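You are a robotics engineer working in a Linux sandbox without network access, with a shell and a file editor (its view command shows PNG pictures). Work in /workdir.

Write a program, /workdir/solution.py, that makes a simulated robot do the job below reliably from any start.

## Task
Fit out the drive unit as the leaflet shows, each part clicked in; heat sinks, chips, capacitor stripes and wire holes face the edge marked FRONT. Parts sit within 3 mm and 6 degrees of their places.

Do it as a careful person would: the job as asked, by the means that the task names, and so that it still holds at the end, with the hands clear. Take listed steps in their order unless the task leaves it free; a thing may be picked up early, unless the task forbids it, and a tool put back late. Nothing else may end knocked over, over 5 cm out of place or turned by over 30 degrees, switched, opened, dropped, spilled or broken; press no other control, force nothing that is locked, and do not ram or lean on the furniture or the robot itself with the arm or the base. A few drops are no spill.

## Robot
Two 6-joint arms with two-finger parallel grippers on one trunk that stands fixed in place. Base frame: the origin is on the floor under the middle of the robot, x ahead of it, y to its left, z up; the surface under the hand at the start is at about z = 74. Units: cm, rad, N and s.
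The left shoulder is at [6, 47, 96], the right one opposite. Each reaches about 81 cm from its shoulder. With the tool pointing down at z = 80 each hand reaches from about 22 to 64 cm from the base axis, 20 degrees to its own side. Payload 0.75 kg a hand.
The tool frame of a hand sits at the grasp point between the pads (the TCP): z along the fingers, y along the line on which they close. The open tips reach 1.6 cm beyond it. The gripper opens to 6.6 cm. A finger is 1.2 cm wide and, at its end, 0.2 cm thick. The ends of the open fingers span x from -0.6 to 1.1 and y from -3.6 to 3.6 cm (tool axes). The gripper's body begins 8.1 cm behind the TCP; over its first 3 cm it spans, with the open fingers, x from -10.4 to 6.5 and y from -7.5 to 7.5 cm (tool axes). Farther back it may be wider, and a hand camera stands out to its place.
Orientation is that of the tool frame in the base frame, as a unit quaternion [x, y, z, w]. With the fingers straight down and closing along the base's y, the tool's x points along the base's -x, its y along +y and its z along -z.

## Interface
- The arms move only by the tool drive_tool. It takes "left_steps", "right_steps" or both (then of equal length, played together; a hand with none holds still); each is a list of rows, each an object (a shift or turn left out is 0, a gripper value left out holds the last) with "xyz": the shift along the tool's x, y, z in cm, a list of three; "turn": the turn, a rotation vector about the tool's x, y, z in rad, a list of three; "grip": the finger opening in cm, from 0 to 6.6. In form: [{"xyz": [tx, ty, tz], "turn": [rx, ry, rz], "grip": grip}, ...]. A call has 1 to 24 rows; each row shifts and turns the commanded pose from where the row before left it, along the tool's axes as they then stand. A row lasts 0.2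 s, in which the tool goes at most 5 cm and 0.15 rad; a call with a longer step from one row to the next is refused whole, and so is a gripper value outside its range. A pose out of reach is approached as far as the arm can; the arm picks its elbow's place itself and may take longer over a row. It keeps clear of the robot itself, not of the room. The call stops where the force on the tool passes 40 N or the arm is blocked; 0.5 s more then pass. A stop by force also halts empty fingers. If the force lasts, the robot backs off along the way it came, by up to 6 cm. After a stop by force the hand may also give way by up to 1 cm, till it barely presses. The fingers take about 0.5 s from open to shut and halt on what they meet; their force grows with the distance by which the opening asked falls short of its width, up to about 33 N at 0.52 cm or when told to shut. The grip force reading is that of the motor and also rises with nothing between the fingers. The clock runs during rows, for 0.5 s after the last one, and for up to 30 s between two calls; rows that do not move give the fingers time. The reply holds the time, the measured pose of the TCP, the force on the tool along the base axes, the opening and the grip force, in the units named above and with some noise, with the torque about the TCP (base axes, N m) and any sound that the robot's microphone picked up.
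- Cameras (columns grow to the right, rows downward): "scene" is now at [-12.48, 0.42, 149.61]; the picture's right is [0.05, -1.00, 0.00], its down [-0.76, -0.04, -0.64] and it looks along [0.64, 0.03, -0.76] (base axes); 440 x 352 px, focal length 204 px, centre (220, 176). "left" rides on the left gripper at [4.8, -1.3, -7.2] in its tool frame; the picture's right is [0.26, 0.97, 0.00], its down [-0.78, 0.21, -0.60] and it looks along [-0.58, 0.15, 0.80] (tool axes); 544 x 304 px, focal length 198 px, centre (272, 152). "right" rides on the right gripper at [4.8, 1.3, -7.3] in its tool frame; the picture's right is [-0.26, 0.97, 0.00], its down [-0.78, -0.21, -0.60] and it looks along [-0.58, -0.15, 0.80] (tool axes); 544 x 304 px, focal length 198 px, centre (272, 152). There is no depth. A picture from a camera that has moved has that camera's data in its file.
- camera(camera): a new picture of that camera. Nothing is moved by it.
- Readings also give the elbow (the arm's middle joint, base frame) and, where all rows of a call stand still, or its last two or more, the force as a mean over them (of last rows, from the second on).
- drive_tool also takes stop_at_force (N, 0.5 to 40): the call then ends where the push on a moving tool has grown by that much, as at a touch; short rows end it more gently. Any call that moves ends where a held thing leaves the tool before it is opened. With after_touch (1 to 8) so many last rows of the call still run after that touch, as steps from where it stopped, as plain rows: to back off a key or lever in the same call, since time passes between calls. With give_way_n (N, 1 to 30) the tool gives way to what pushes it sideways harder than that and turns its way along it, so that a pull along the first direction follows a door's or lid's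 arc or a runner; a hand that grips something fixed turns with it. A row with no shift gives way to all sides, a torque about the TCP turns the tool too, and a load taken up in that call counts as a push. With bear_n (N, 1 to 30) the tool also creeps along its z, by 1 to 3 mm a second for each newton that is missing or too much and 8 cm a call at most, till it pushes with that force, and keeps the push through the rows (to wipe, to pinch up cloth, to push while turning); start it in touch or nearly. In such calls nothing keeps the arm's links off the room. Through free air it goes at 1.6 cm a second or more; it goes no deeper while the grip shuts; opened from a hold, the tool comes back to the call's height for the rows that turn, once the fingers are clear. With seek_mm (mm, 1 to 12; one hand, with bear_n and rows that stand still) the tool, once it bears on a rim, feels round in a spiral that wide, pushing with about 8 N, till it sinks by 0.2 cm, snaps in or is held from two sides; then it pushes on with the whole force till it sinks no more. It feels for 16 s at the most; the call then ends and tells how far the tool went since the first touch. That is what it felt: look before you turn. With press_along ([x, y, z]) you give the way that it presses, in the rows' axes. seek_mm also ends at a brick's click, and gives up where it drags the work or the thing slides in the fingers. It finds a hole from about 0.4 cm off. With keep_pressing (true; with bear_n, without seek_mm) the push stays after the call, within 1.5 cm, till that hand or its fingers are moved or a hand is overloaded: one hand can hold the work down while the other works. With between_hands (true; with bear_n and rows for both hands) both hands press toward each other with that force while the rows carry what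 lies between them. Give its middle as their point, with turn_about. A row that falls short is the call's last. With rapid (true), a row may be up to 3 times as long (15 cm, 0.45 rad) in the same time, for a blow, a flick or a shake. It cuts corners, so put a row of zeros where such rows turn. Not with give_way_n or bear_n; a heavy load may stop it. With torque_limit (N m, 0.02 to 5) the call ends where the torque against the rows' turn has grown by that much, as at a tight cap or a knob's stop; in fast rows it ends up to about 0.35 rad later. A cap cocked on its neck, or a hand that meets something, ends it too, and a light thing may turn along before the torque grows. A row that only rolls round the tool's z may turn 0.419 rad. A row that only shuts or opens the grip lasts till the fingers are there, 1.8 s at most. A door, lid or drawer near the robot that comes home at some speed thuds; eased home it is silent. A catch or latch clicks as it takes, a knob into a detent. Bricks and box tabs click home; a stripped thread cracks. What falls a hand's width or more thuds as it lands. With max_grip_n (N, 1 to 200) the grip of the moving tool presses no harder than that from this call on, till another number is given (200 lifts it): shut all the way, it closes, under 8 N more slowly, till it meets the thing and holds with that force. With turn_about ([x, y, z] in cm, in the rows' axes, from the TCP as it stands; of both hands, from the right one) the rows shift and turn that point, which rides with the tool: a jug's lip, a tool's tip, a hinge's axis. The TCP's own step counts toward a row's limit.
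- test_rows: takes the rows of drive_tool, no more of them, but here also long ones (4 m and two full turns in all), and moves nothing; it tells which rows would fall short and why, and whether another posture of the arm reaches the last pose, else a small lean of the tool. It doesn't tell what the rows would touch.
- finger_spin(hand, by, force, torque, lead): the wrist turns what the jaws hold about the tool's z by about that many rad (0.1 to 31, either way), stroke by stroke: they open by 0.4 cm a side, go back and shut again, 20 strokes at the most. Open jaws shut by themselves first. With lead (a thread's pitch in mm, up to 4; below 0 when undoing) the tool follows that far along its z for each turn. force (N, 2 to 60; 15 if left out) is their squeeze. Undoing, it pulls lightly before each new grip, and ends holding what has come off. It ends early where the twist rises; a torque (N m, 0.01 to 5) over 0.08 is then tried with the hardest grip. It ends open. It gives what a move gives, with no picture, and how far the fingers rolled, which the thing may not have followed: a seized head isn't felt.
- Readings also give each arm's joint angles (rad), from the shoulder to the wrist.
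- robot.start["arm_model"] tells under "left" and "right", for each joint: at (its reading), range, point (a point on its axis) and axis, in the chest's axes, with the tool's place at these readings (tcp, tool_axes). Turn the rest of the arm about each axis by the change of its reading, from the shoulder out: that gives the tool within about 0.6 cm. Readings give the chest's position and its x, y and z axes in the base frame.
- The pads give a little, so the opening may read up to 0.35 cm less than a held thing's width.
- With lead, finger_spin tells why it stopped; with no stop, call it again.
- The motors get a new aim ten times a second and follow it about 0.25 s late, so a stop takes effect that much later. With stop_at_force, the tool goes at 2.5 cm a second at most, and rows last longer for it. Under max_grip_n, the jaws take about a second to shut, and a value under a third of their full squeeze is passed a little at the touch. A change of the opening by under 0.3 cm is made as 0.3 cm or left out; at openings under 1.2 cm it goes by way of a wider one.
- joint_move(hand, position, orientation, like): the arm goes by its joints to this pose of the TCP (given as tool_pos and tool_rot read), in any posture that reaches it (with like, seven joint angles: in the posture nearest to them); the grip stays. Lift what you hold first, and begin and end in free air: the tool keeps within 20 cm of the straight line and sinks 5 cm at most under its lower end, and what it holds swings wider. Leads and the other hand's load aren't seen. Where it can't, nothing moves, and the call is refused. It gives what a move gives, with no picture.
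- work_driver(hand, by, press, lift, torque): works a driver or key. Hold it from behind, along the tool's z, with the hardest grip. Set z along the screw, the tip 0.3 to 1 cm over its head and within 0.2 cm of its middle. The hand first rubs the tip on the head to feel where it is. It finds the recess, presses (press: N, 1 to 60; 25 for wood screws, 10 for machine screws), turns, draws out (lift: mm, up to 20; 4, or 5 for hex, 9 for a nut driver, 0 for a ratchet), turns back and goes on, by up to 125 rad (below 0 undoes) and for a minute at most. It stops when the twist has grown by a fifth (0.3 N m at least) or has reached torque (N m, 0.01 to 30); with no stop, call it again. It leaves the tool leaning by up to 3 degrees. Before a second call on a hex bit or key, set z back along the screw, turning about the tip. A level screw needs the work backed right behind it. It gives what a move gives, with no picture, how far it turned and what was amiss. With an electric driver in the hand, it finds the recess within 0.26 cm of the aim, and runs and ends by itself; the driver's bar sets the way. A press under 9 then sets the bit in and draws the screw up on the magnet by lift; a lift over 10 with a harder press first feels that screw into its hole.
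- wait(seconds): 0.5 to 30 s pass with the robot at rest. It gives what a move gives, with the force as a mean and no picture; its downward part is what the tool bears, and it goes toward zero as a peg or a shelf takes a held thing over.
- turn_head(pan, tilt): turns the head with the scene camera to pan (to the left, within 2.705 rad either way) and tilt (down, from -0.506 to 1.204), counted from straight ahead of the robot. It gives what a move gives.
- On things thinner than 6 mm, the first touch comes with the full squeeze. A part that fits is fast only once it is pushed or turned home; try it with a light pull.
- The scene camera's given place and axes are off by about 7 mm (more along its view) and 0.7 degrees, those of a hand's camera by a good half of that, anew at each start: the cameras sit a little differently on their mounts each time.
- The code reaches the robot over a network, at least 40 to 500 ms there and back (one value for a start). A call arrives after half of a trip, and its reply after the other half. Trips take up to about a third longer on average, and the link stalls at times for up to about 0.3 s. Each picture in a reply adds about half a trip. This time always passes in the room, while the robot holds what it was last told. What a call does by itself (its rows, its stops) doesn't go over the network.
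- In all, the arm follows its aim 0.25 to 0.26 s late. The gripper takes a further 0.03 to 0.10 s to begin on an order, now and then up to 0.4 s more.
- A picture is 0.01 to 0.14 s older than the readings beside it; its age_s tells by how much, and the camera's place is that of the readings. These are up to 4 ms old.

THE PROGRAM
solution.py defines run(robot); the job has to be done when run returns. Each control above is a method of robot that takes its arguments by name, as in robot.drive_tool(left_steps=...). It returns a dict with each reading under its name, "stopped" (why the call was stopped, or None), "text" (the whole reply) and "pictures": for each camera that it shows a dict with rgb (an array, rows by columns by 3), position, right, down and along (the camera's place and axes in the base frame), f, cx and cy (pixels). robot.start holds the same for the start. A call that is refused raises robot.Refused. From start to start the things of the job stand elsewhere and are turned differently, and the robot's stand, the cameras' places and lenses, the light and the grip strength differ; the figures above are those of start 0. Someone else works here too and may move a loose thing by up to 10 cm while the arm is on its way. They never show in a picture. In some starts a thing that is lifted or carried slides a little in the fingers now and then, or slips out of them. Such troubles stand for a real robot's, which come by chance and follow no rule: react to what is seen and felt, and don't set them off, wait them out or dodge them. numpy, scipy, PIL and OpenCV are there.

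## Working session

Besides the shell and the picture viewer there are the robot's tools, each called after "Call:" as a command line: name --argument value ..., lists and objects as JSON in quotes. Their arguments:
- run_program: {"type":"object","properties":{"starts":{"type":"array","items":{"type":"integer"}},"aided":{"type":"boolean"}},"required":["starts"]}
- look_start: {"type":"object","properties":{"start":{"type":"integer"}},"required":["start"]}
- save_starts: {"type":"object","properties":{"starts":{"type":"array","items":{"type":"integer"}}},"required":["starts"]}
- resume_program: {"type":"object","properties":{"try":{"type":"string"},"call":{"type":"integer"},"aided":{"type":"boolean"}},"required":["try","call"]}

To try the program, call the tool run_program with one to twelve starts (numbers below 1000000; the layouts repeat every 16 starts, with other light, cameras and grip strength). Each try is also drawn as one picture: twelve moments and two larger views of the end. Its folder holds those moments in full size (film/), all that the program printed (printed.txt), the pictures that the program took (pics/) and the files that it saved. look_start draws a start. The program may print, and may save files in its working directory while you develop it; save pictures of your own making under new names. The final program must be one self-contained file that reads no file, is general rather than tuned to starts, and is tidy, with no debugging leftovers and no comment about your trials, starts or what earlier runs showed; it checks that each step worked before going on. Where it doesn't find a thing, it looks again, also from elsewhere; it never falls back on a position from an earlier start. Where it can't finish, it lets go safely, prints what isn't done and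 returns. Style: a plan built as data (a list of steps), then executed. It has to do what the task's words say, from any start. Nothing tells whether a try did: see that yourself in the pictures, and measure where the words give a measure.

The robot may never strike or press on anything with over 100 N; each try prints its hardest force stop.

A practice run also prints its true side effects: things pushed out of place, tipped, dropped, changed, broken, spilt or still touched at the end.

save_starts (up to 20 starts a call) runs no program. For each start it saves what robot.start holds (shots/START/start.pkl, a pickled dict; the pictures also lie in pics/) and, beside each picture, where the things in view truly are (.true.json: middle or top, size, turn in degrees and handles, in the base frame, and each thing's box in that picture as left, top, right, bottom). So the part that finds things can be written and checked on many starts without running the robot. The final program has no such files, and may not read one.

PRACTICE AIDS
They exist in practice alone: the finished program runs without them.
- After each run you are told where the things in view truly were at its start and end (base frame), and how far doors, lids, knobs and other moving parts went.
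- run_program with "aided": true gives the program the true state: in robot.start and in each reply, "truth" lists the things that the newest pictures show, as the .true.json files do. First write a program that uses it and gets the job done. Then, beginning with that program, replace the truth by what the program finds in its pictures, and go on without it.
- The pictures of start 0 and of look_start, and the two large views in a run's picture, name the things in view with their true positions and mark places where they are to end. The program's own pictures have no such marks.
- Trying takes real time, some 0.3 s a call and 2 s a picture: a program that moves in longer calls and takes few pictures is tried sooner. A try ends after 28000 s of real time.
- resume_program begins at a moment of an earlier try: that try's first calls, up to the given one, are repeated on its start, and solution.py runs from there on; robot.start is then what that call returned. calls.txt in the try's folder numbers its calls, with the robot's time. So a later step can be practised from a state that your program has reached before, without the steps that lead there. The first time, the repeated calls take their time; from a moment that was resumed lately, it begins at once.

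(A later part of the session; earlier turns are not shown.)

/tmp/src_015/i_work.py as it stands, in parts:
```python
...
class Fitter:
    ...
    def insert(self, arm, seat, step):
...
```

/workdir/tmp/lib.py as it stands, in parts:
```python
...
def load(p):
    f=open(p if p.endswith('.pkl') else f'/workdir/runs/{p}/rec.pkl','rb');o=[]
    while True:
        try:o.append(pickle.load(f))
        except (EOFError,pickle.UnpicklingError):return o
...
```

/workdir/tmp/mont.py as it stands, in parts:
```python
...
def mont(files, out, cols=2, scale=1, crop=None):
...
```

View /workdir/runs/015_start1/film.png

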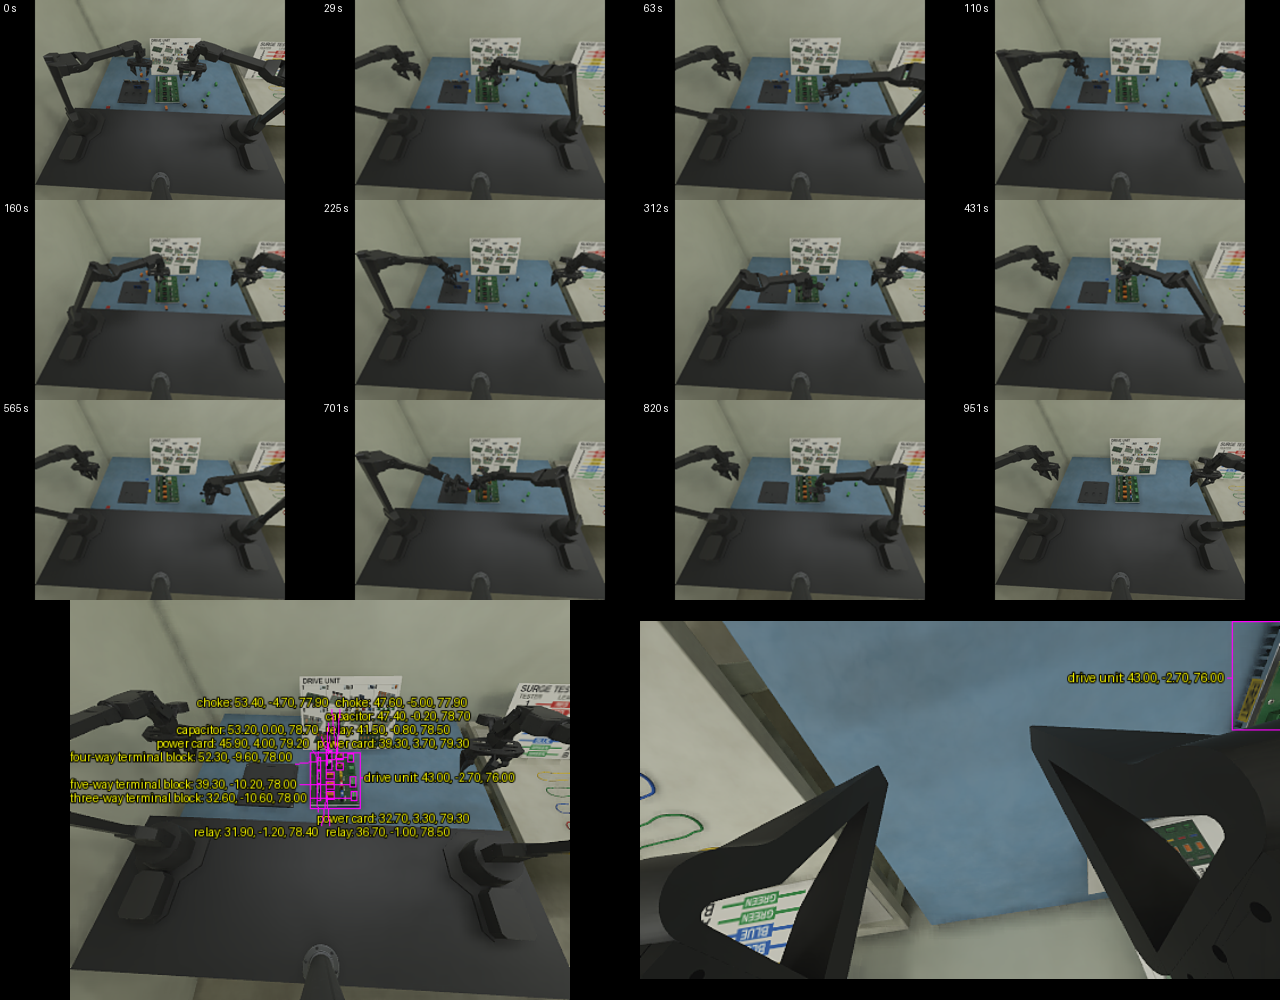

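```bash
cd /workdir && cat > tmp/lg.sh <<'E'
# usage: lg.sh run from to [exclude regex]
awk -v a=$2 -v b=$3 '$1>=a && $1<=b' /workdir/runs/$1/log.txt | grep -vE "${4:-settle|gone \[\]}" | sed -E 's/ +/ /g; s/\[ /[/g; s/array//g; s/np.float[0-9]+//g' | cut -c1-220
E
sh tmp/lg.sh 015_start11 172 232; ls runs/015_start11/dbg | awk -F_ '$1>170 && $1<360' | tr '\n' ' '; cat tmp/mont.py
```

```text
174 230 tray 0.86 [-0.09 0.11 0.11 -0.14 0.78 0.56]
174 230 wanted ('control card', 0.92, 3.3, ([0.07, 0.07, -0.04, 0.42, -0.1 , -0.21]), 2)
174 230 make sure control card [1.0, 0.9]
176 232 tray 0.88 [0.09 -0.02 0.1 -0.01 1.08 0.26]
176 232 wanted ('control card', 0.9, 3.4, ([-0.02, 0.01, -0.07, 0.09, -0.05, 0.07]), 3)
176 232 make sure control card [1.0, 0.89, 0.82]
178 236 board 0.55 8.63 [0.21 -0.02 0.23 -0.54 -0.18 0.12]
178 236 tray 0.91 [-0.09 -0.11 -0.14 -0.44 -0.03 -0.57]
178 236 wanted ('control card', 0.92, 3.0, ([0.09, 0.13, -0.12, 1.31, -0.15, 0.03]), 1)
178 236 plan 0 0.16 pick 0.08 skew 0.0 left close[0. -1. 0.] along[0. 0. -1.] tip[0. -0.1 3.4]
180 240 tray 0.83 [0.02 0.2 0.09 0.06 1.01 0.54]
180 240 wanted ('control card', 0.86, 2.9, ([-0.06, -0.19, -0.02, -1.39, 0.23, -0.02]), 2)
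180 240 cost 0.08 0.08 sunk 0.03
186 248 shut 0.46 0.52 [-0.03 -0.05 0.13 -0.3 0.11 -0.08]
189 251 hold 0.44 firm 0.75 689 [0.02 -0. 0.03 -0.25 -0.14 0.57] loose 0.76 687 [0.01 -0.04 0.1 -0.66 0.07 0.82]
189 251 move 0 0.08 0
192 258 hold 0.44 firm 0.55 1084 [-0.01 0. 0.07 -0.08 -0.34 0.01] loose 0.62 1456 [0.47 0.33 0.97 1.85 -3.38 0.43]
192 258 SLID
192 258 board 0.79 10.48 [0.08 0.06 0.02 0.47 -0.38 -0.1 ]
194 261 hold 0.44 firm 0.55 1539 [0.05 0.09 0.04 1.09 -0.37 0.04] loose 0.4 668 [1.32 0.4 0.44 2.99 -13.86 0.67]
194 261 board 0.79 3.2 [0.04 0.08 0.01 0.06 -0.31 -0.07]
195 263 over [-0.02 -0.13 1.93 0.03 -0.06 -0.11]
196 264 press [0.06 -0.13 1.91] load 1.77 10.9 0.22
197 265 press [0.03 -0.14 1.89] load 3.48 10.7 0.22
198 266 press [-0.11 -0.1 1.84] load 4.94 13.4 0.22
199 267 press [-0.15 -0.1 1.79] load 7.11 9.5 0.3
200 268 press [-0.17 -0.13 1.75] load 10.64 16.8 0.45
201 269 press [-0.18 -0.12 1.75] load 14.48 19.1 0.45
202 270 press [-0.17 -0.12 1.74] load 18.25 23.3 0.45
203 271 press [-0.21 -0.09 1.73] load 21.6 21.6 0.45
204 272 press [-0.22 -0.07 1.72] load 25.4 25.8 0.45
206 273 SEEN control card False [-0.22 0.05 1.79 -0.67 0.41 0.04] lean 5.12 [('true', ([-0.59, -0.72, 0.9 ]), -1.0, 3)]
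209 277 SETBACK the control card did not click in
209 277 move 0 0.11 0
211 279 hold 0.44 firm 0.74 1894 [0.17 0.05 0.13 0.51 -2.23 0.15] loose 0.78 1729 [0.45 0.11 0.43 0.48 -4.63 0.67]
211 279 board 0.84 4.21 [0.03 0.04 0.04 0.34 -0.05 -0.03]
214 282 hold 0.44 firm 0.58 1420 [-0.04 -0. -0. -0.01 0.28 -0.13] loose 0.55 1147 [0.83 0.22 0.47 0.86 -7.55 0.6 ]
214 282 board 0.79 1.68 [0.04 0.02 -0. 0.03 -0.27 0. ]
215 284 over [0.07 -0.05 1.87 -0.04 0.13 0.07]
216 285 press [0.05 -0.04 1.85] load 1.7 9.0 0.22
217 286 press [0.06 -0.04 1.85] load 3.58 8.1 0.22
218 287 press [0.05 -0.01 1.88] load 5.73 10.6 0.22
219 288 press [0.03 -0. 1.87] load 9.5 10.7 0.45
220 289 press [0.03 -0. 1.86] load 13.29 14.0 0.45
221 290 press [0.03 0.01 1.85] load 14.9 14.9 0.45
222 291 press [0.03 0.01 1.84] load 18.69 21.3 0.45
223 292 press [0.05 -0.01 1.83] load 22.47 23.8 0.45
224 293 press [0.06 -0.03 1.81] load 26.17 29.6 0.45
225 294 press [0.05 -0.01 1.8 ] load 29.98 31.8 0.45
227 295 SEEN control card False [0.01 -0.03 1.86 -0.32 -0.02 0.21] lean 6.49 [('true', ([-0.29, -0.82, 0.9 ]), -1.0, 3)]
230 300 SETBACK the control card did not click in
230 300 move 0 0.14 0
232 301 hold 0.44 firm 0.68 1435 [0.14 0.12 0.1 1.13 -1.29 0.19] loose 0.75 1811 [0.66 0.16 0.53 0.35 -6. 0.64]
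232 301 SLID
232 301 board 0.84 3.98 [0.06 0.02 0.05 0.18 -0.19 -0.05]
0174_read.jpg 0176_read.jpg 0178_read.jpg 0180_read.jpg 0189_hold.jpg 0192_hold.jpg 0194_hold.jpg 0211_hold.jpg 0214_hold.jpg 0232_hold.jpg 0234_hold.jpg 0269_hold.jpg 0272_offer.jpg 0274_offer.jpg 0281_hold.jpg 0283_hold.jpg 0285_offer.jpg 0287_offer.jpg 0293_hold.jpg 0296_hold.jpg 0298_hold.jpg 0315_hold.jpg 0317_hold.jpg 0339_hold.jpg 0341_hold.jpg 0359_hold.jpg import sys
from PIL import Image
def mont(files, out, cols=2, scale=1, crop=None):
    ims=[Image.open(f).convert('RGB') if isinstance(f,str) else Image.fromarray(f) for f in files]
    if crop: ims=[i.crop(crop) for i in ims]
    ims=[i.resize((int(i.width*scale),int(i.height*scale)),Image.BICUBIC) for i in ims]
    w=max(i.width for i in ims);h=max(i.height for i in ims)
    rows=(len(ims)+cols-1)//cols
    M=Image.new('RGB',(w*cols,h*rows))
    for k,i in enumerate(ims): M.paste(i,(k%cols*w,k//cols*h))
    M.save(out)
```

```bash
cd /workdir && cat > tmp/dm.py <<'E'
# dm.py run n1,n2,.. [cols] [scale] [crop l,t,r,b]  -> tmp/a.png  (dbg pictures)
import sys,glob
sys.path.insert(0,'/workdir/tmp')
from mont import mont
F=[f for n in sys.argv[2].split(',') for f in sorted(glob.glob(f'/workdir/runs/{sys.argv[1]}/dbg/{int(n):04d}_*'))]
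a=sys.argv
mont(F,'/workdir/tmp/a.png',int(a[3]) if len(a)>3 else 2,float(a[4]) if len(a)>4 else .7,tuple(map(int,a[5].split(','))) if len(a)>5 else None)
E
python3 tmp/dm.py 015_start11 189,192,194,211,214,232 3 1 290,60,800,460
```

```text
(no output)
```

View /workdir/tmp/a.png

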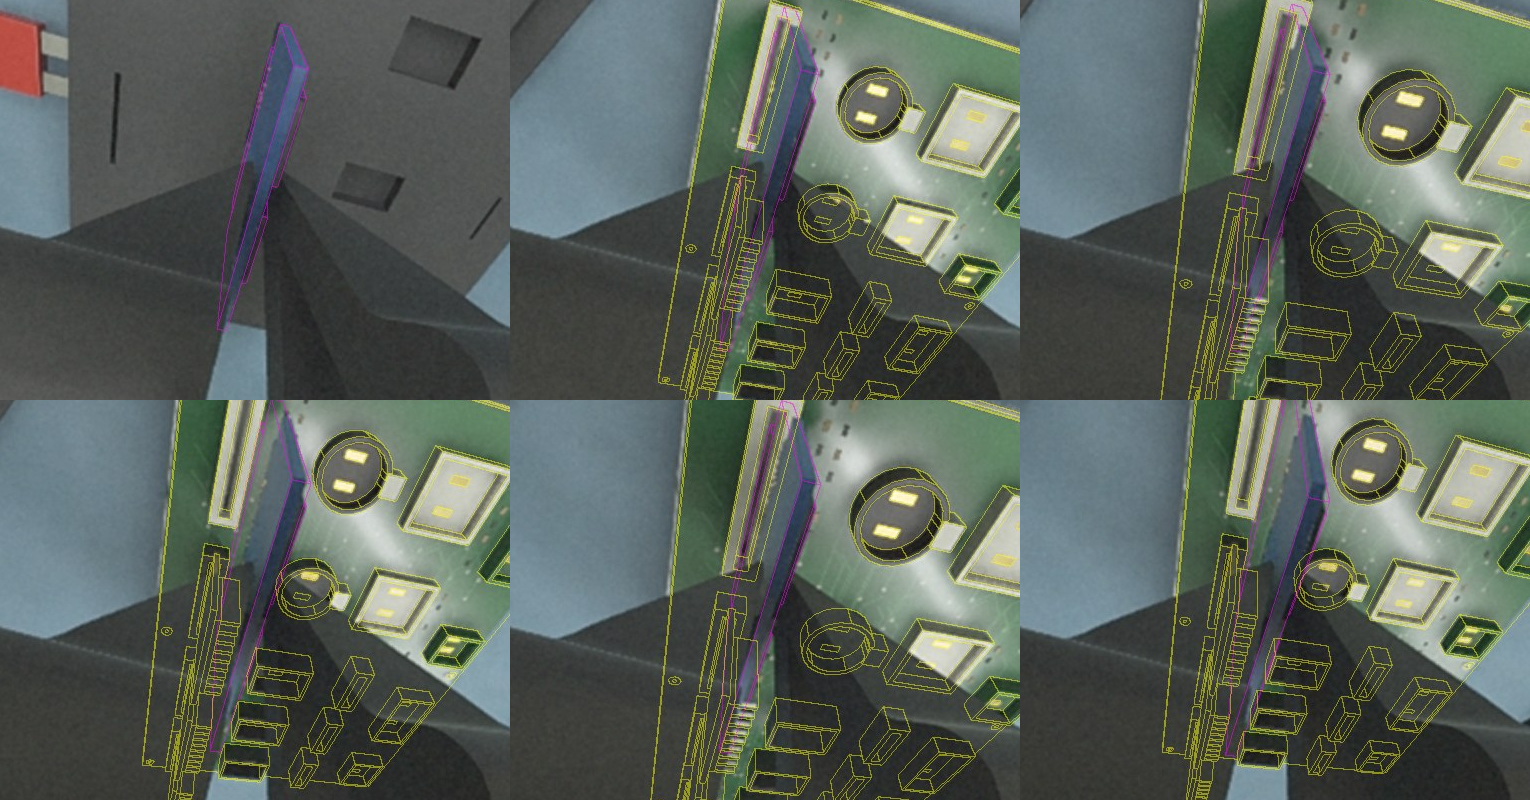

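```bash
cd /workdir && cat > tmp/raw.py <<'E'
# raw.py run n1,n2 cols scale crop -> tmp/a.png
import sys,pickle
sys.path.insert(0,'/workdir/tmp')
from mont import mont
a=sys.argv
F=[]
for run,ns in zip(a[1].split('/'),a[2].split('/')):
    f=open(f'/workdir/runs/{run}/rec.pkl','rb');R=[]
    while True:
        try:R.append(pickle.load(f))
        except Exception:break
    F+=[(255*(list(R[int(n)][2]['pictures'].values())[0]['rgb']/255.)**.75).astype('uint8') for n in ns.split(',')]
mont(F,'/workdir/tmp/a.png',int(a[3]) if len(a)>3 else 2,float(a[4]) if len(a)>4 else 1.4,tuple(map(int,a[5].split(','))) if len(a)>5 else None)
E
python3 tmp/raw.py 015_start11 189,192,194,211 4 3.5 230,10,340,210; for s in 1 7 4 8 10; do echo == $s; awk '/STEP.*control/{p=1} /STEP.*relay/{p=0} p' runs/015_start$s/log.txt | grep -E "hold|SLID|SEEN|plan" | sed -E 's/ +/ /g; s/\[ /[/g; s/array//g'| cut -c1-180; done
```

```text
== 1
161 221 plan 0 0.95 pick 0.34 skew 0.0 left close[0. 1. 0.] along[0.38 0. -0.92] tip[0.2 -0.1 3.4]
167 231 plan 0 0.94 pick 0.34 skew 0.0 left close[0. 1. 0.] along[0.38 0. -0.92] tip[0.2 -0.1 3.4]
176 244 hold 0.43 firm 0.81 1167 [-0.05 0.05 -0.13 0.44 1.63 0.03] loose 0.81 1162 [-0. 0.05 -0.17 0.43 1.63 0.02]
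178 249 hold 0.43 firm 0.8 2016 [0.02 0.02 -0.01 0.1 0.07 -0.06] loose 0.83 2028 [0.12 0.04 -0.14 0.09 -0.11 -0.08]
180 252 hold 0.43 firm 0.64 1355 [-0.08 -0.02 -0.06 -0.12 0.59 -0.05] loose 0.62 1141 [-0.55 -0.14 0.27 -1.69 6.08 -0.12]
208 278 SEEN control card True [0.01 0.09 -0.02 0.43 0.41 -0.77] lean 24.36 [('true', ([-0.03, -0.42, 0.1 ]), 0.0, 1)]
== 7
163 297 plan 0 2.09 pick 0.72 skew 0.0 left close[0. 1. 0.] along[0.61 0. -0.79] tip[0.3 -0.1 3.5]
173 314 hold 0.44 firm 0.73 1829 [-0.26 0.01 0.18 -0.34 -1.11 -0.02] loose 0.72 1934 [-0.62 -0.06 0.64 -1.19 1.71 0.52]
175 319 hold 0.44 firm 0.68 2671 [-0.07 -0.01 0.06 0.23 0.07 -0.22] loose 0.67 2682 [-0.18 -0.03 0.16 0.08 0.85 -0.11]
177 322 hold 0.44 firm 0.69 2394 [0.01 0.01 0.08 0.31 -0.8 -0.02] loose 0.55 2452 [-0.39 -0.21 -0.05 -2.14 6.14 -1.56]
192 344 SEEN control card True [0.15 -0.04 -0.06 0.26 0.41 0.67] lean 34.94 [('true', ([0.02, -0.28, 0.1 ]), 1.0, 2)]
== 4
188 269 plan 1 6.35 pick 0.43 skew 0.0 left close[0. -1. 0.] along[0.61 0. -0.79] tip[-1.3 -0.1 3.5]
195 284 plan 1 6.35 pick 0.43 skew 0.0 left close[0. -1. 0.] along[0.61 0. -0.79] tip[-1.3 -0.1 3.5]
203 300 hold 0.42 firm 0.85 1758 [0.05 0.01 -0.01 0.13 0.25 -0.09] loose 0.85 1759 [0.14 0. -0.07 0.15 -0.68 0.02]
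206 311 hold 0.42 firm 0.81 1599 [0.02 -0. 0.03 0.06 -0.39 0.15] loose 0.81 1590 [0.18 -0.01 -0.02 -0.01 -2.54 0.51]
218 328 hold 0.4 firm 0.91 2400 [-0.09 -0.11 0.41 -1.07 0.67 -0.43] loose 0.91 2413 [-0.04 -0.1 0.46 -1.11 0.41 -0.42]
220 332 hold 0.4 firm 0.53 1661 [-0.01 -0. -0. -0.01 0.19 -0.09] loose 0.56 1629 [0.04 -0. 0.01 -0.04 -0.61 0.04]
223 336 hold 0.4 firm 0.74 1856 [0.02 -0. 0. -0.04 0.07 -0.01] loose 0.67 1615 [0.5 0.35 0.16 3.59 -1.55 0.22]
242 354 SEEN control card True [-0.04 -0.02 -0.32 -0.58 -0.12 -0.94] lean 36.66 [('true', ([0.17, -0.33, 0.1 ]), -1.0, 3)]
== 8
230 372 plan 1 7.49 pick 0.51 skew 0.0 left close[0. 1. 0.] along[-0.61 0. -0.79] tip[1.3 -0.1 3.5]
240 388 hold 0.44 firm 0.9 2521 [-0.05 0.05 -0. 0.27 -0.19 -0.05] loose 0.9 2520 [-0.07 0.06 -0.02 0.3 -0.06 -0.01]
243 396 hold 0.44 firm 0.9 2028 [0. 0.01 -0.05 -0.13 -0.42 -0.14] loose 0.91 2038 [-0.12 0.02 -0.24 -0.36 0.27 0.06]
253 411 hold 0.44 firm 0.78 1214 [0.09 -0.05 0.12 -0.02 -3.48 0.51] loose 0.69 983 [0.62 -0.06 0.32 -1.95 -18.82 1.23]
255 414 hold 0.44 firm 0.79 1586 [-0.12 0.05 0. 0.6 0.96 0.01] loose 0.81 1720 [-0.63 0.07 -0.07 1.62 8.23 -1.05]
257 417 hold 0.44 firm 0.64 1232 [-0.02 -0. -0. -0.07 0.15 -0.05] loose 0.67 1254 [-0.14 0. 0.05 -0.19 0.43 -0.1 ]
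289 450 SEEN control card True [0.17 0. -0.24 -0.1 -0.16 0.31] lean 35.96 [('true', ([-0.06, -0.45, 0.1 ]), 1.0, 2)]
== 10
176 297 plan 1 6.48 pick 0.43 skew 0.0 left close[0. -1. 0.] along[0.61 0. -0.79] tip[-1.3 -0.1 3.5]
185 316 hold 0.42 firm 0.92 2209 [-0. -0.02 -0.12 0.01 0.32 0.07] loose 0.91 2203 [0.26 -0.05 -0.34 0.07 -2.21 0.43]
187 321 hold 0.42 firm 0.93 1928 [0.03 0.01 0.04 0.03 -0.37 0.3 ] loose 0.93 1907 [0.07 0.01 0.06 -0.08 -1.4 0.43]
202 346 hold 0.42 firm 0.85 1880 [0.08 -0.04 0.31 -0.86 -0.25 -0.94] loose 0.86 1899 [0.15 -0.03 0.38 -0.86 -0.46 -0.89]
206 359 hold 0.42 firm 0.54 1674 [-0.01 0. -0. 0.02 -0.38 0.03] loose 0.44 941 [-0.77 0.19 1.67 -0.22 14.79 -1.96]
208 362 hold 0.42 firm 0.66 1538 [0.03 0.04 -0. 0.4 -0.47 -0.32] loose 0.64 1454 [0.19 0.1 0.31 0.78 -1.79 -0.48]
225 382 SEEN control card False [-0.17 0.01 0.52 -0.16 -0.77 -1.1 ] lean 37.82 [('true', ([-0.09, -0.16, 0.9 ]), 0.0, 5)]
229 387 hold 0.42 firm 0.52 1496 [0.04 -0. -0.03 0.07 -0.74 0.04] loose 0.49 918 [-0.47 0.11 1.38 -0.83 10.54 -1.8 ]
231 390 hold 0.42 firm 0.72 1736 [0.01 -0.02 0.01 -0.22 -0.22 0.05] loose 0.71 1618 [0.39 0.03 0.15 0.05 -4.39 0.46]
252 415 SEEN control card False [-0.25 -0. 0.52 -0.04 -0.27 -1.31] lean 39.04 [('true', ([0.07, -0.32, 0.8 ]), -1.0, 5)]
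256 420 hold 0.42 firm 0.52 1553 [0.05 0.01 -0.04 0.22 -1. -0.07] loose 0.51 948 [-0.31 0.13 1.4 -0.62 9. -1.91]
258 424 hold 0.42 firm 0.71 1676 [0. -0.02 0.04 -0.29 -0.17 -0.13] loose 0.7 1618 [0.58 0.02 0.36 -0.25 -6.18 0.55]
279 448 SEEN control card False [-0.09 -0.01 0.4 -0.66 -0.21 -0.33] lean 40.57 [('true', ([0.14, -0.19, 0.7 ]), 1.0, 8)]
283 458 hold 0.42 firm 0.88 1977 [0.14 -0.02 -0.09 -0.46 -1.39 -0.12] loose 0.9 2087 [0.61 0.02 0.2 -0.32 -7.47 0.38]
290 482 hold 0.42 firm 0.88 2258 [0.05 -0.02 -0.05 0.14 -1.03 -0.03] loose 0.89 2269 [0. -0.02 -0.15 0.26 -1.66 -0.1 ]
295 496 hold 0.42 firm 0.88 1724 [-0.01 0.01 -0.06 0.06 -0.62 0.23] loose 0.87 1678 [0.23 0.02 -0.39 0.52 -3.82 0.21]
308 518 hold 0.42 firm 0.85 594 [0.42 -0.01 -0.07 -0.01 -4.56 -0.25] loose 0.87 627 [1.01 -0.08 -0.08 -0.06 -5.04 0.14]
310 522 hold 0.42 firm 0.92 650 [0.02 0.01 0.02 0.05 -0.56 0.29] loose 0.92 644 [0.21 -0.01 -0. 0.04 -0.77 0.47]
325 548 hold 0.45 firm 0.82 1278 [0.14 0.05 0.09 -0.12 -1.89 -0.36] loose 0.81 1224 [0.04 0.05 0.11 -0.12 -0.92 -0.48]
328 558 hold 0.45 firm 0.8 1317 [-0. -0.01 -0.01 -0.11 -0.26 -0.08] loose 0.75 1254 [-0.46 -0.01 0.13 -0.39 3.59 -0.4 ]
330 560 hold 0.45 firm 0.72 1217 [-0.06 0.17 0.05 1.68 0.09 0.1 ] loose 0.63 946 [-0.95 0.29 0.9 0.79 12.79 -0.49]
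350 584 SEEN control card True [0.17 0.05 0.2 -0.14 -0.4 -0.47] lean 6.21 [('true', ([0.07, -0.32, 0.2 ]), 0.0, 3)]
```

View /workdir/tmp/a.png

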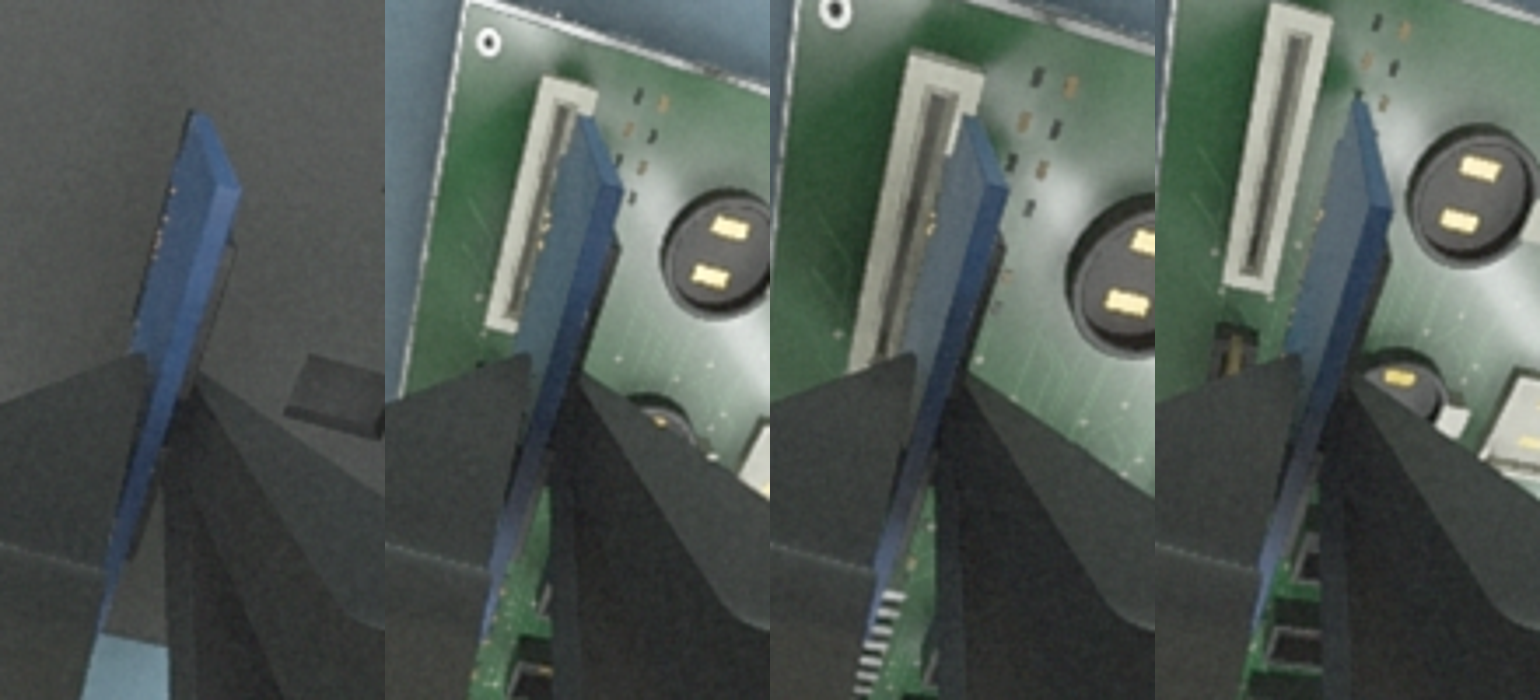

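```bash
cd /workdir && sh tmp/lg.sh 015_start7 425 590 "settle|gone \[\]| press | board | tray " 
```

```text
426 756 << ['heard: snap']
428 758 SEEN choke True [0.05 0. 0.03 -0.54 -0.26 0.06] lean 6.4 [('true', ([-0.04, -0.18, 0.1 ]), 0.0, 0)]
430 762 STEP Step(part='blue fuse', x=-11.0, y=-2.5) cpu 47.52
430 762 plan 1 5.05 pick 0.51 skew 0.0 left close[-1. 0. 0.] along[0. -0.99 0.13] tip[0. 0. 2.2]
433 774 wanted ('blue fuse', 0.87, 4.2, ([-0.39, -0.67, -0.6 , -1.03, 0.38, -0.19]), 1)
433 774 cost 0.51 0.62 sunk 0.65
439 785 shut 2.78 2.9 [0.06 -0.05 0.02 -0.66 -0.02 -0.01]
442 789 hold 2.78 firm 0.72 1097 [-0.02 0.36 0.01 3.12 -0.16 0.17] loose 0.45 601 [-0.04 0.19 -0.04 0.92 -0.07 -0.43]
442 789 move 1 3.54 99
442 789 meeting 0.76 [46.67 3.51 82.22]
445 800 hold 2.78 firm 0.63 1502 [-0.02 -0.15 -0.08 -1.66 0.15 -0.04] loose 0.7 1650 [-0.04 -0.29 -0.17 0.57 0.63 -1.69]
447 805 offered 0.63 [1.39 -0.28 -0.24 4.31 -4.39 -0.54]
449 807 offered 0.6 [0.14 0.02 0.04 0.63 0.09 -0.39]
451 811 shut 0.81 0.86 [0.01 -0.06 0.05 0.11 -0.08 1.12]
455 819 hold 0.79 firm 0.65 453 [0.23 -0.07 -0.36 -1.66 0.35 0.43] loose 0.72 599 [0.57 -0.18 -1.05 -2.07 -3.22 0.49]
455 819 SLID
455 819 move 0 0.28 0
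458 828 hold 0.79 firm 0.49 155 [-0. -0.01 0.03 0.01 0.46 -0.04] loose 0.51 194 [-0.11 0. 0.08 0.53 2.26 -0.47]
460 831 hold 0.79 firm 0.45 201 [-0. -0. 0.02 -0. 0.2 0.03] loose 0.48 287 [-1.06 0.26 1.01 0.77 10.77 0.12]
460 831 SLID
461 834 over [-0.05 0. 1.9 -0.05 0.14 0.16]
480 859 SEEN blue fuse False [0.63 0.17 0.71 -0.4 -2.13 0.21] lean 10.17 [('true', ([1.15, -0.13, 0.75]), 0.0, 5)]
482 864 SETBACK the blue fuse did not click in
482 864 move 0 0.16 1
485 871 hold 0.78 firm 0.2 -29 [0.06 0.01 0.01 -0.03 -0.09 -0.02] loose 0.32 154 [0.97 0. 0.2 0.34 -22.39 -0.43]
485 871 SLID
490 881 SETBACK the right hand does not get to its place
491 882 move 0 0.68 0
494 890 hold 0.78 firm 0.29 103 [0.02 0.02 0.01 -0.06 -0.08 -0.14] loose 0.33 -98 [-1.3 0.02 0.51 -1.19 16.33 -0.64]
496 894 hold 0.78 firm 0.45 248 [-0.04 0.01 0.01 -0.11 0.08 -0.1 ] loose 0.42 251 [-0.58 -0.02 0.21 -1.29 8.9 0.38]
497 896 over [0.01 -0.06 2.09 0.12 -0.18 0.05]
515 920 SEEN blue fuse False [0.09 0.11 0.82 0.05 -0.09 0.02] lean 14.52 [('true', ([0.35, -0.21, 0.65]), 0.0, 16)]
518 926 SETBACK the blue fuse did not click in
518 926 move 0 0.69 0
520 928 hold 0.78 firm 0.24 40 [0.01 -0.01 0.01 0.06 0.17 0.06] loose 0.34 -97 [-0.86 0.07 0.15 1.64 0.32 0.45]
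522 931 hold 0.78 firm 0.36 83 [-0.01 0.04 -0.01 0.03 -0.03 -0.17] loose 0.38 190 [-0.75 0.05 0.08 -1.11 12.29 0.19]
522 931 SLID
523 934 over [-0. -0.05 1.89 -0.31 -0.12 0.31]
544 962 SEEN blue fuse False [-0.28 0.09 1. 0.77 0.25 0.32] lean 3.64 [('true', ([0.75, -0.42, 1.15]), 0.0, 8)]
546 967 SETBACK the blue fuse did not click in
546 967 move 2 9.08 504
546 967 meeting 1.49 [46.61 -5.62 89.57]
548 974 hold 0.78 firm 0.01 -549 [0.04 -0.02 0. -0.01 0.23 0.08] loose 0.74 518 [1.27 -0.22 -0.08 1.5 -7.69 -0.92]
548 974 SLID
550 980 offered 0.51 [-0.3 0.85 -0.32 -0.49 -0.35 0.35]
552 983 offered 0.52 [0.04 -0.1 -0.13 0.13 0.06 0.04]
555 988 shut 2.78 2.9 [0.02 0. -0.07 0.05 -0.24 0.51]
560 999 hold 2.78 firm 0.32 619 [-0.09 0.01 0.17 -2.26 0.38 1.08] loose 0.61 1640 [-0.03 -0.13 -0.25 1.64 -0.22 0.84]
560 999 SLID
560 999 move 1 4.03 100
560 999 meeting 1.49 [45.27 -6.56 88.99]
562 1002 hold 2.78 firm 0.73 1863 [-0.01 0.01 0.09 -0.38 0.09 0.07] loose 0.81 1988 [-0.03 0.04 0.15 0.41 0.61 0.39]
565 1010 offered 0.81 [-0.46 0.4 -0.61 0.07 -0.19 -0.63]
567 1014 offered 0.44 [-0. -0.05 0.04 -0.35 0.17 -0.09]
569 1018 shut 0.79 0.86 [0.1 -0.12 -0.02 -0.39 -0.04 -0.2 ]
573 1026 hold 0.79 firm 0.68 601 [-0.08 -0.08 -0.05 -0.76 1.25 0.25] loose 0.69 599 [-0.08 -0.08 -0.06 -0.84 1.31 0.21]
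573 1026 move 0 0.08 1
576 1037 hold 0.78 firm 0.45 389 [-0. 0.01 0.01 0.09 0. -0.03] loose 0.49 402 [-0.03 0.04 0.09 0.59 -0.02 -0.17]
578 1040 hold 0.78 firm 0.3 345 [0. 0.01 0.01 0.03 -0.17 0.04] loose 0.38 377 [-0.05 0.05 0.22 -0.13 -0.82 0.88]
582 1047 over [0.13 -0.03 1.8 -0.07 -0.29 0.22]
```

```bash
cd /workdir && sh tmp/lg.sh 015_start4 452 625 "settle|gone \[\]| press | board | tray " 
```

```text
453 628 wanted ('choke', 0.69, 3.0, ([0.06, -0.03, -0.05, -0.17, 0.45, 0.25]), 1)
453 628 cost 1.21 inf sunk 0.06
453 628 plan 1 7.95 pick 6.06 skew 18.0 right close[0.7 -0.7 0. ] along[0.27 0.27 -0.92] tip[0.1 0.1 1.3]
456 637 wanted ('choke', 0.8, 2.9, ([-0.07, -0.04, -0.37, -0.54, -0.47, 0.47]), 1)
456 637 cost 0.92 0.8 sunk 0.37
463 646 shut 0.0 2.7 [0.07 -0.02 0.17 0.14 -0.37 -0.03]
464 646 SETBACK the fingers missed the choke
465 649 plan 1 7.85 pick 5.94 skew 18.0 right close[0.7 -0.7 0. ] along[0.27 0.27 -0.92] tip[0.1 0.1 1.3]
467 651 wanted None
467 651 SETBACK the choke is not where it was
468 653 look at [61.95 -13.04 75.12] 0
470 655 blob [58.18 -15.33 83.1 ] None
470 655 look at [61.49 -6.8 75.5 ] 0
473 667 blob [61.62 -6.39 75.5 ] ('choke', ([61.73, -6.05, 74.87]), 'up', ([0., 0., 1.]), 0.8, 2.9, 1)
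473 667 SETBACK no grip on it leads to its socket
473 667 SETBACK no grip on it leads to its socket
473 667 SETBACK no grip on it leads to its socket
473 667 SETBACK no grip on it leads to its socket
475 685 STEP Step(part='blue fuse', x=-11.0, y=-2.5) cpu 60.9
475 685 plan 1 4.53 pick 0.1 skew 0.0 right close[-1. 0. 0.] along[0. -0.97 0.26] tip[0. 0. 2.2]
478 694 wanted ('blue fuse', 0.87, 4.2, ([0.1 , -0.26, 0.04, 0.24, -0.39, 0.16]), 1)
478 694 cost 0.1 0.1 sunk 0.27
482 700 shut 2.78 2.9 [-0.16 0.01 -0.12 0.18 0.12 -0.32]
485 704 hold 2.78 firm 0.84 855 [0.02 0.09 0.02 1.57 0.62 0.18] loose 0.83 814 [0.01 0.14 0.03 2.68 0.72 0.18]
485 704 move 1 3.79 381
485 704 meeting 0.82 [29.79 -14.01 86.95]
488 713 hold 2.78 firm 0.73 1310 [0.01 0.05 0. 0.09 -0.03 -0.01] loose 0.77 1462 [0.02 -0.01 -0.01 -1.4 -0.02 -0.75]
490 718 offered 0.62 [0.92 0.47 0.26 1.09 2.89 -0.08]
492 720 offered 0.6 [-0.19 -0.03 -0.12 0.26 -0.09 -0.2 ]
495 724 shut 0.0 0.86 [0.01 -0.13 -0.05 0.14 -0.2 -0.08]
497 727 SETBACK the left hand missed the blue fuse
497 727 move 1 3.86 102
497 727 meeting 0.86 [31.61 -7.3 83.21]
500 735 hold 2.78 firm 0.59 652 [-0.01 0.05 0. 0.35 -0.12 -0.05] loose 0.62 669 [-0.02 0.12 0.01 1.03 -0.22 -1.22]
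502 739 offered 0.7 [0.91 -0.33 -0.13 -2.36 0.86 0.41]
504 741 offered 0.67 [0.03 -0.04 -0.01 -0.13 0.02 0.43]
506 744 shut 0.8 0.86 [0.02 0.01 0.1 -0.04 -0.15 -0.25]
510 751 hold 0.78 firm 0.63 313 [-0.26 0.03 -0.61 -0.49 -0.08 -0.98] loose 0.77 542 [-0.44 -0.02 -1.13 -0.11 -0.32 -0.76]
510 751 SLID
510 751 move 0 0.54 1
512 756 hold 0.78 firm 0.6 322 [0.03 0.02 -0.03 0.17 -0.13 0.07] loose 0.61 327 [0.02 0.05 -0.1 1.33 -0.84 0.37]
514 758 hold 0.78 firm 0.56 267 [-0.01 -0.01 0. -0.02 0.02 0.01] loose 0.56 268 [-0.03 -0.02 -0.06 0.21 -0.23 0.29]
515 760 over [-0.07 0.1 2.06 0.1 -0.1 0.09]
535 779 SEEN blue fuse False [0.28 0.08 -0.42 0.56 -1.09 0.17] lean 0.85 [('true', ([-0.15, -0.12, 0.45]), 1.0, 7)]
538 783 SETBACK the blue fuse did not click in
538 783 move 0 0.46 1
540 784 hold 0.8 firm 0.22 13 [-0.07 0.02 0.01 0.08 0.22 -0.02] loose 0.47 189 [-0.69 0.31 -0.17 2.15 14.71 -0.16]
540 784 SLID
545 792 SETBACK the left hand does not get to its place
545 792 move 0 0.58 0
548 799 hold 0.78 firm 0.28 52 [0.02 0.01 -0. 0.07 -0.16 0. ] loose 0.26 67 [0.26 0.08 0.18 2.22 -4.01 -1. ]
550 800 hold 0.78 firm 0.1 -64 [0.07 0.01 -0.01 0.07 -0.35 -0.03] loose 0.37 101 [0.34 -0.17 -0.53 0.63 -5.17 0.56]
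550 800 SLID
552 803 over [0.05 0.04 2.07 0.28 -0.04 -0.09]
571 821 SEEN blue fuse False [0.07 -0.03 -1.03 -0.45 0.56 0.26] lean 9.16 [('true', ([-0.05, -0.03, 0.65]), 0.0, 3)]
573 824 SETBACK the blue fuse did not click in
573 824 move 0 0.29 0
575 825 hold 0.8 firm 0.33 84 [0.01 0.01 -0.01 0.06 -0.09 0.05] loose 0.38 108 [0.41 0.09 0.26 -0.02 -5.8 1.31]
577 827 hold 0.8 firm 0.51 227 [0.02 0.04 -0.01 0.25 0.08 0.06] loose 0.52 257 [-0.04 0.16 0.13 1.91 1.95 -0.05]
578 829 over [0.07 -0.09 2.32 0.3 -0.19 -0.05]
605 854 SEEN blue fuse False [0.11 -0.09 -0.85 -0.66 0.28 1.01] lean 9.62 [('true', ([-0.15, -0.12, 1.05]), 1.0, 8)]
607 858 SETBACK the blue fuse did not click in
607 858 move 2 7.61 535
607 858 meeting 1.5 [35.6 11.51 91.33]
610 869 hold 0.78 firm 0.18 -514 [-0.05 -0.01 -0. -0.04 0.05 -0.04] loose 0.94 611 [-0.61 -0.04 1.52 -0.98 7.42 0.04]
610 869 SLID
612 873 offered 0.5 [0.45 0.17 -0.35 -0.56 0.07 -1.41]
614 875 offered 0.4 [0.17 0.11 -0.2 0.12 -0.06 -0.14]
614 875 SETBACK the right hand does not make out the blue fuse
619 888 hold 0.78 firm 0.3 87 [0.04 -0.01 -0. -0.08 -0.28 0.01] loose 0.25 42 [0.18 -0.1 -0.26 0.67 -7.18 0.79]
```

```bash
cd /workdir && python3 tmp/dm.py 015_start7 442,445,447,449,455,458,460,485,494 3 1 290,100,800,440
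```

```text
(no output)
```

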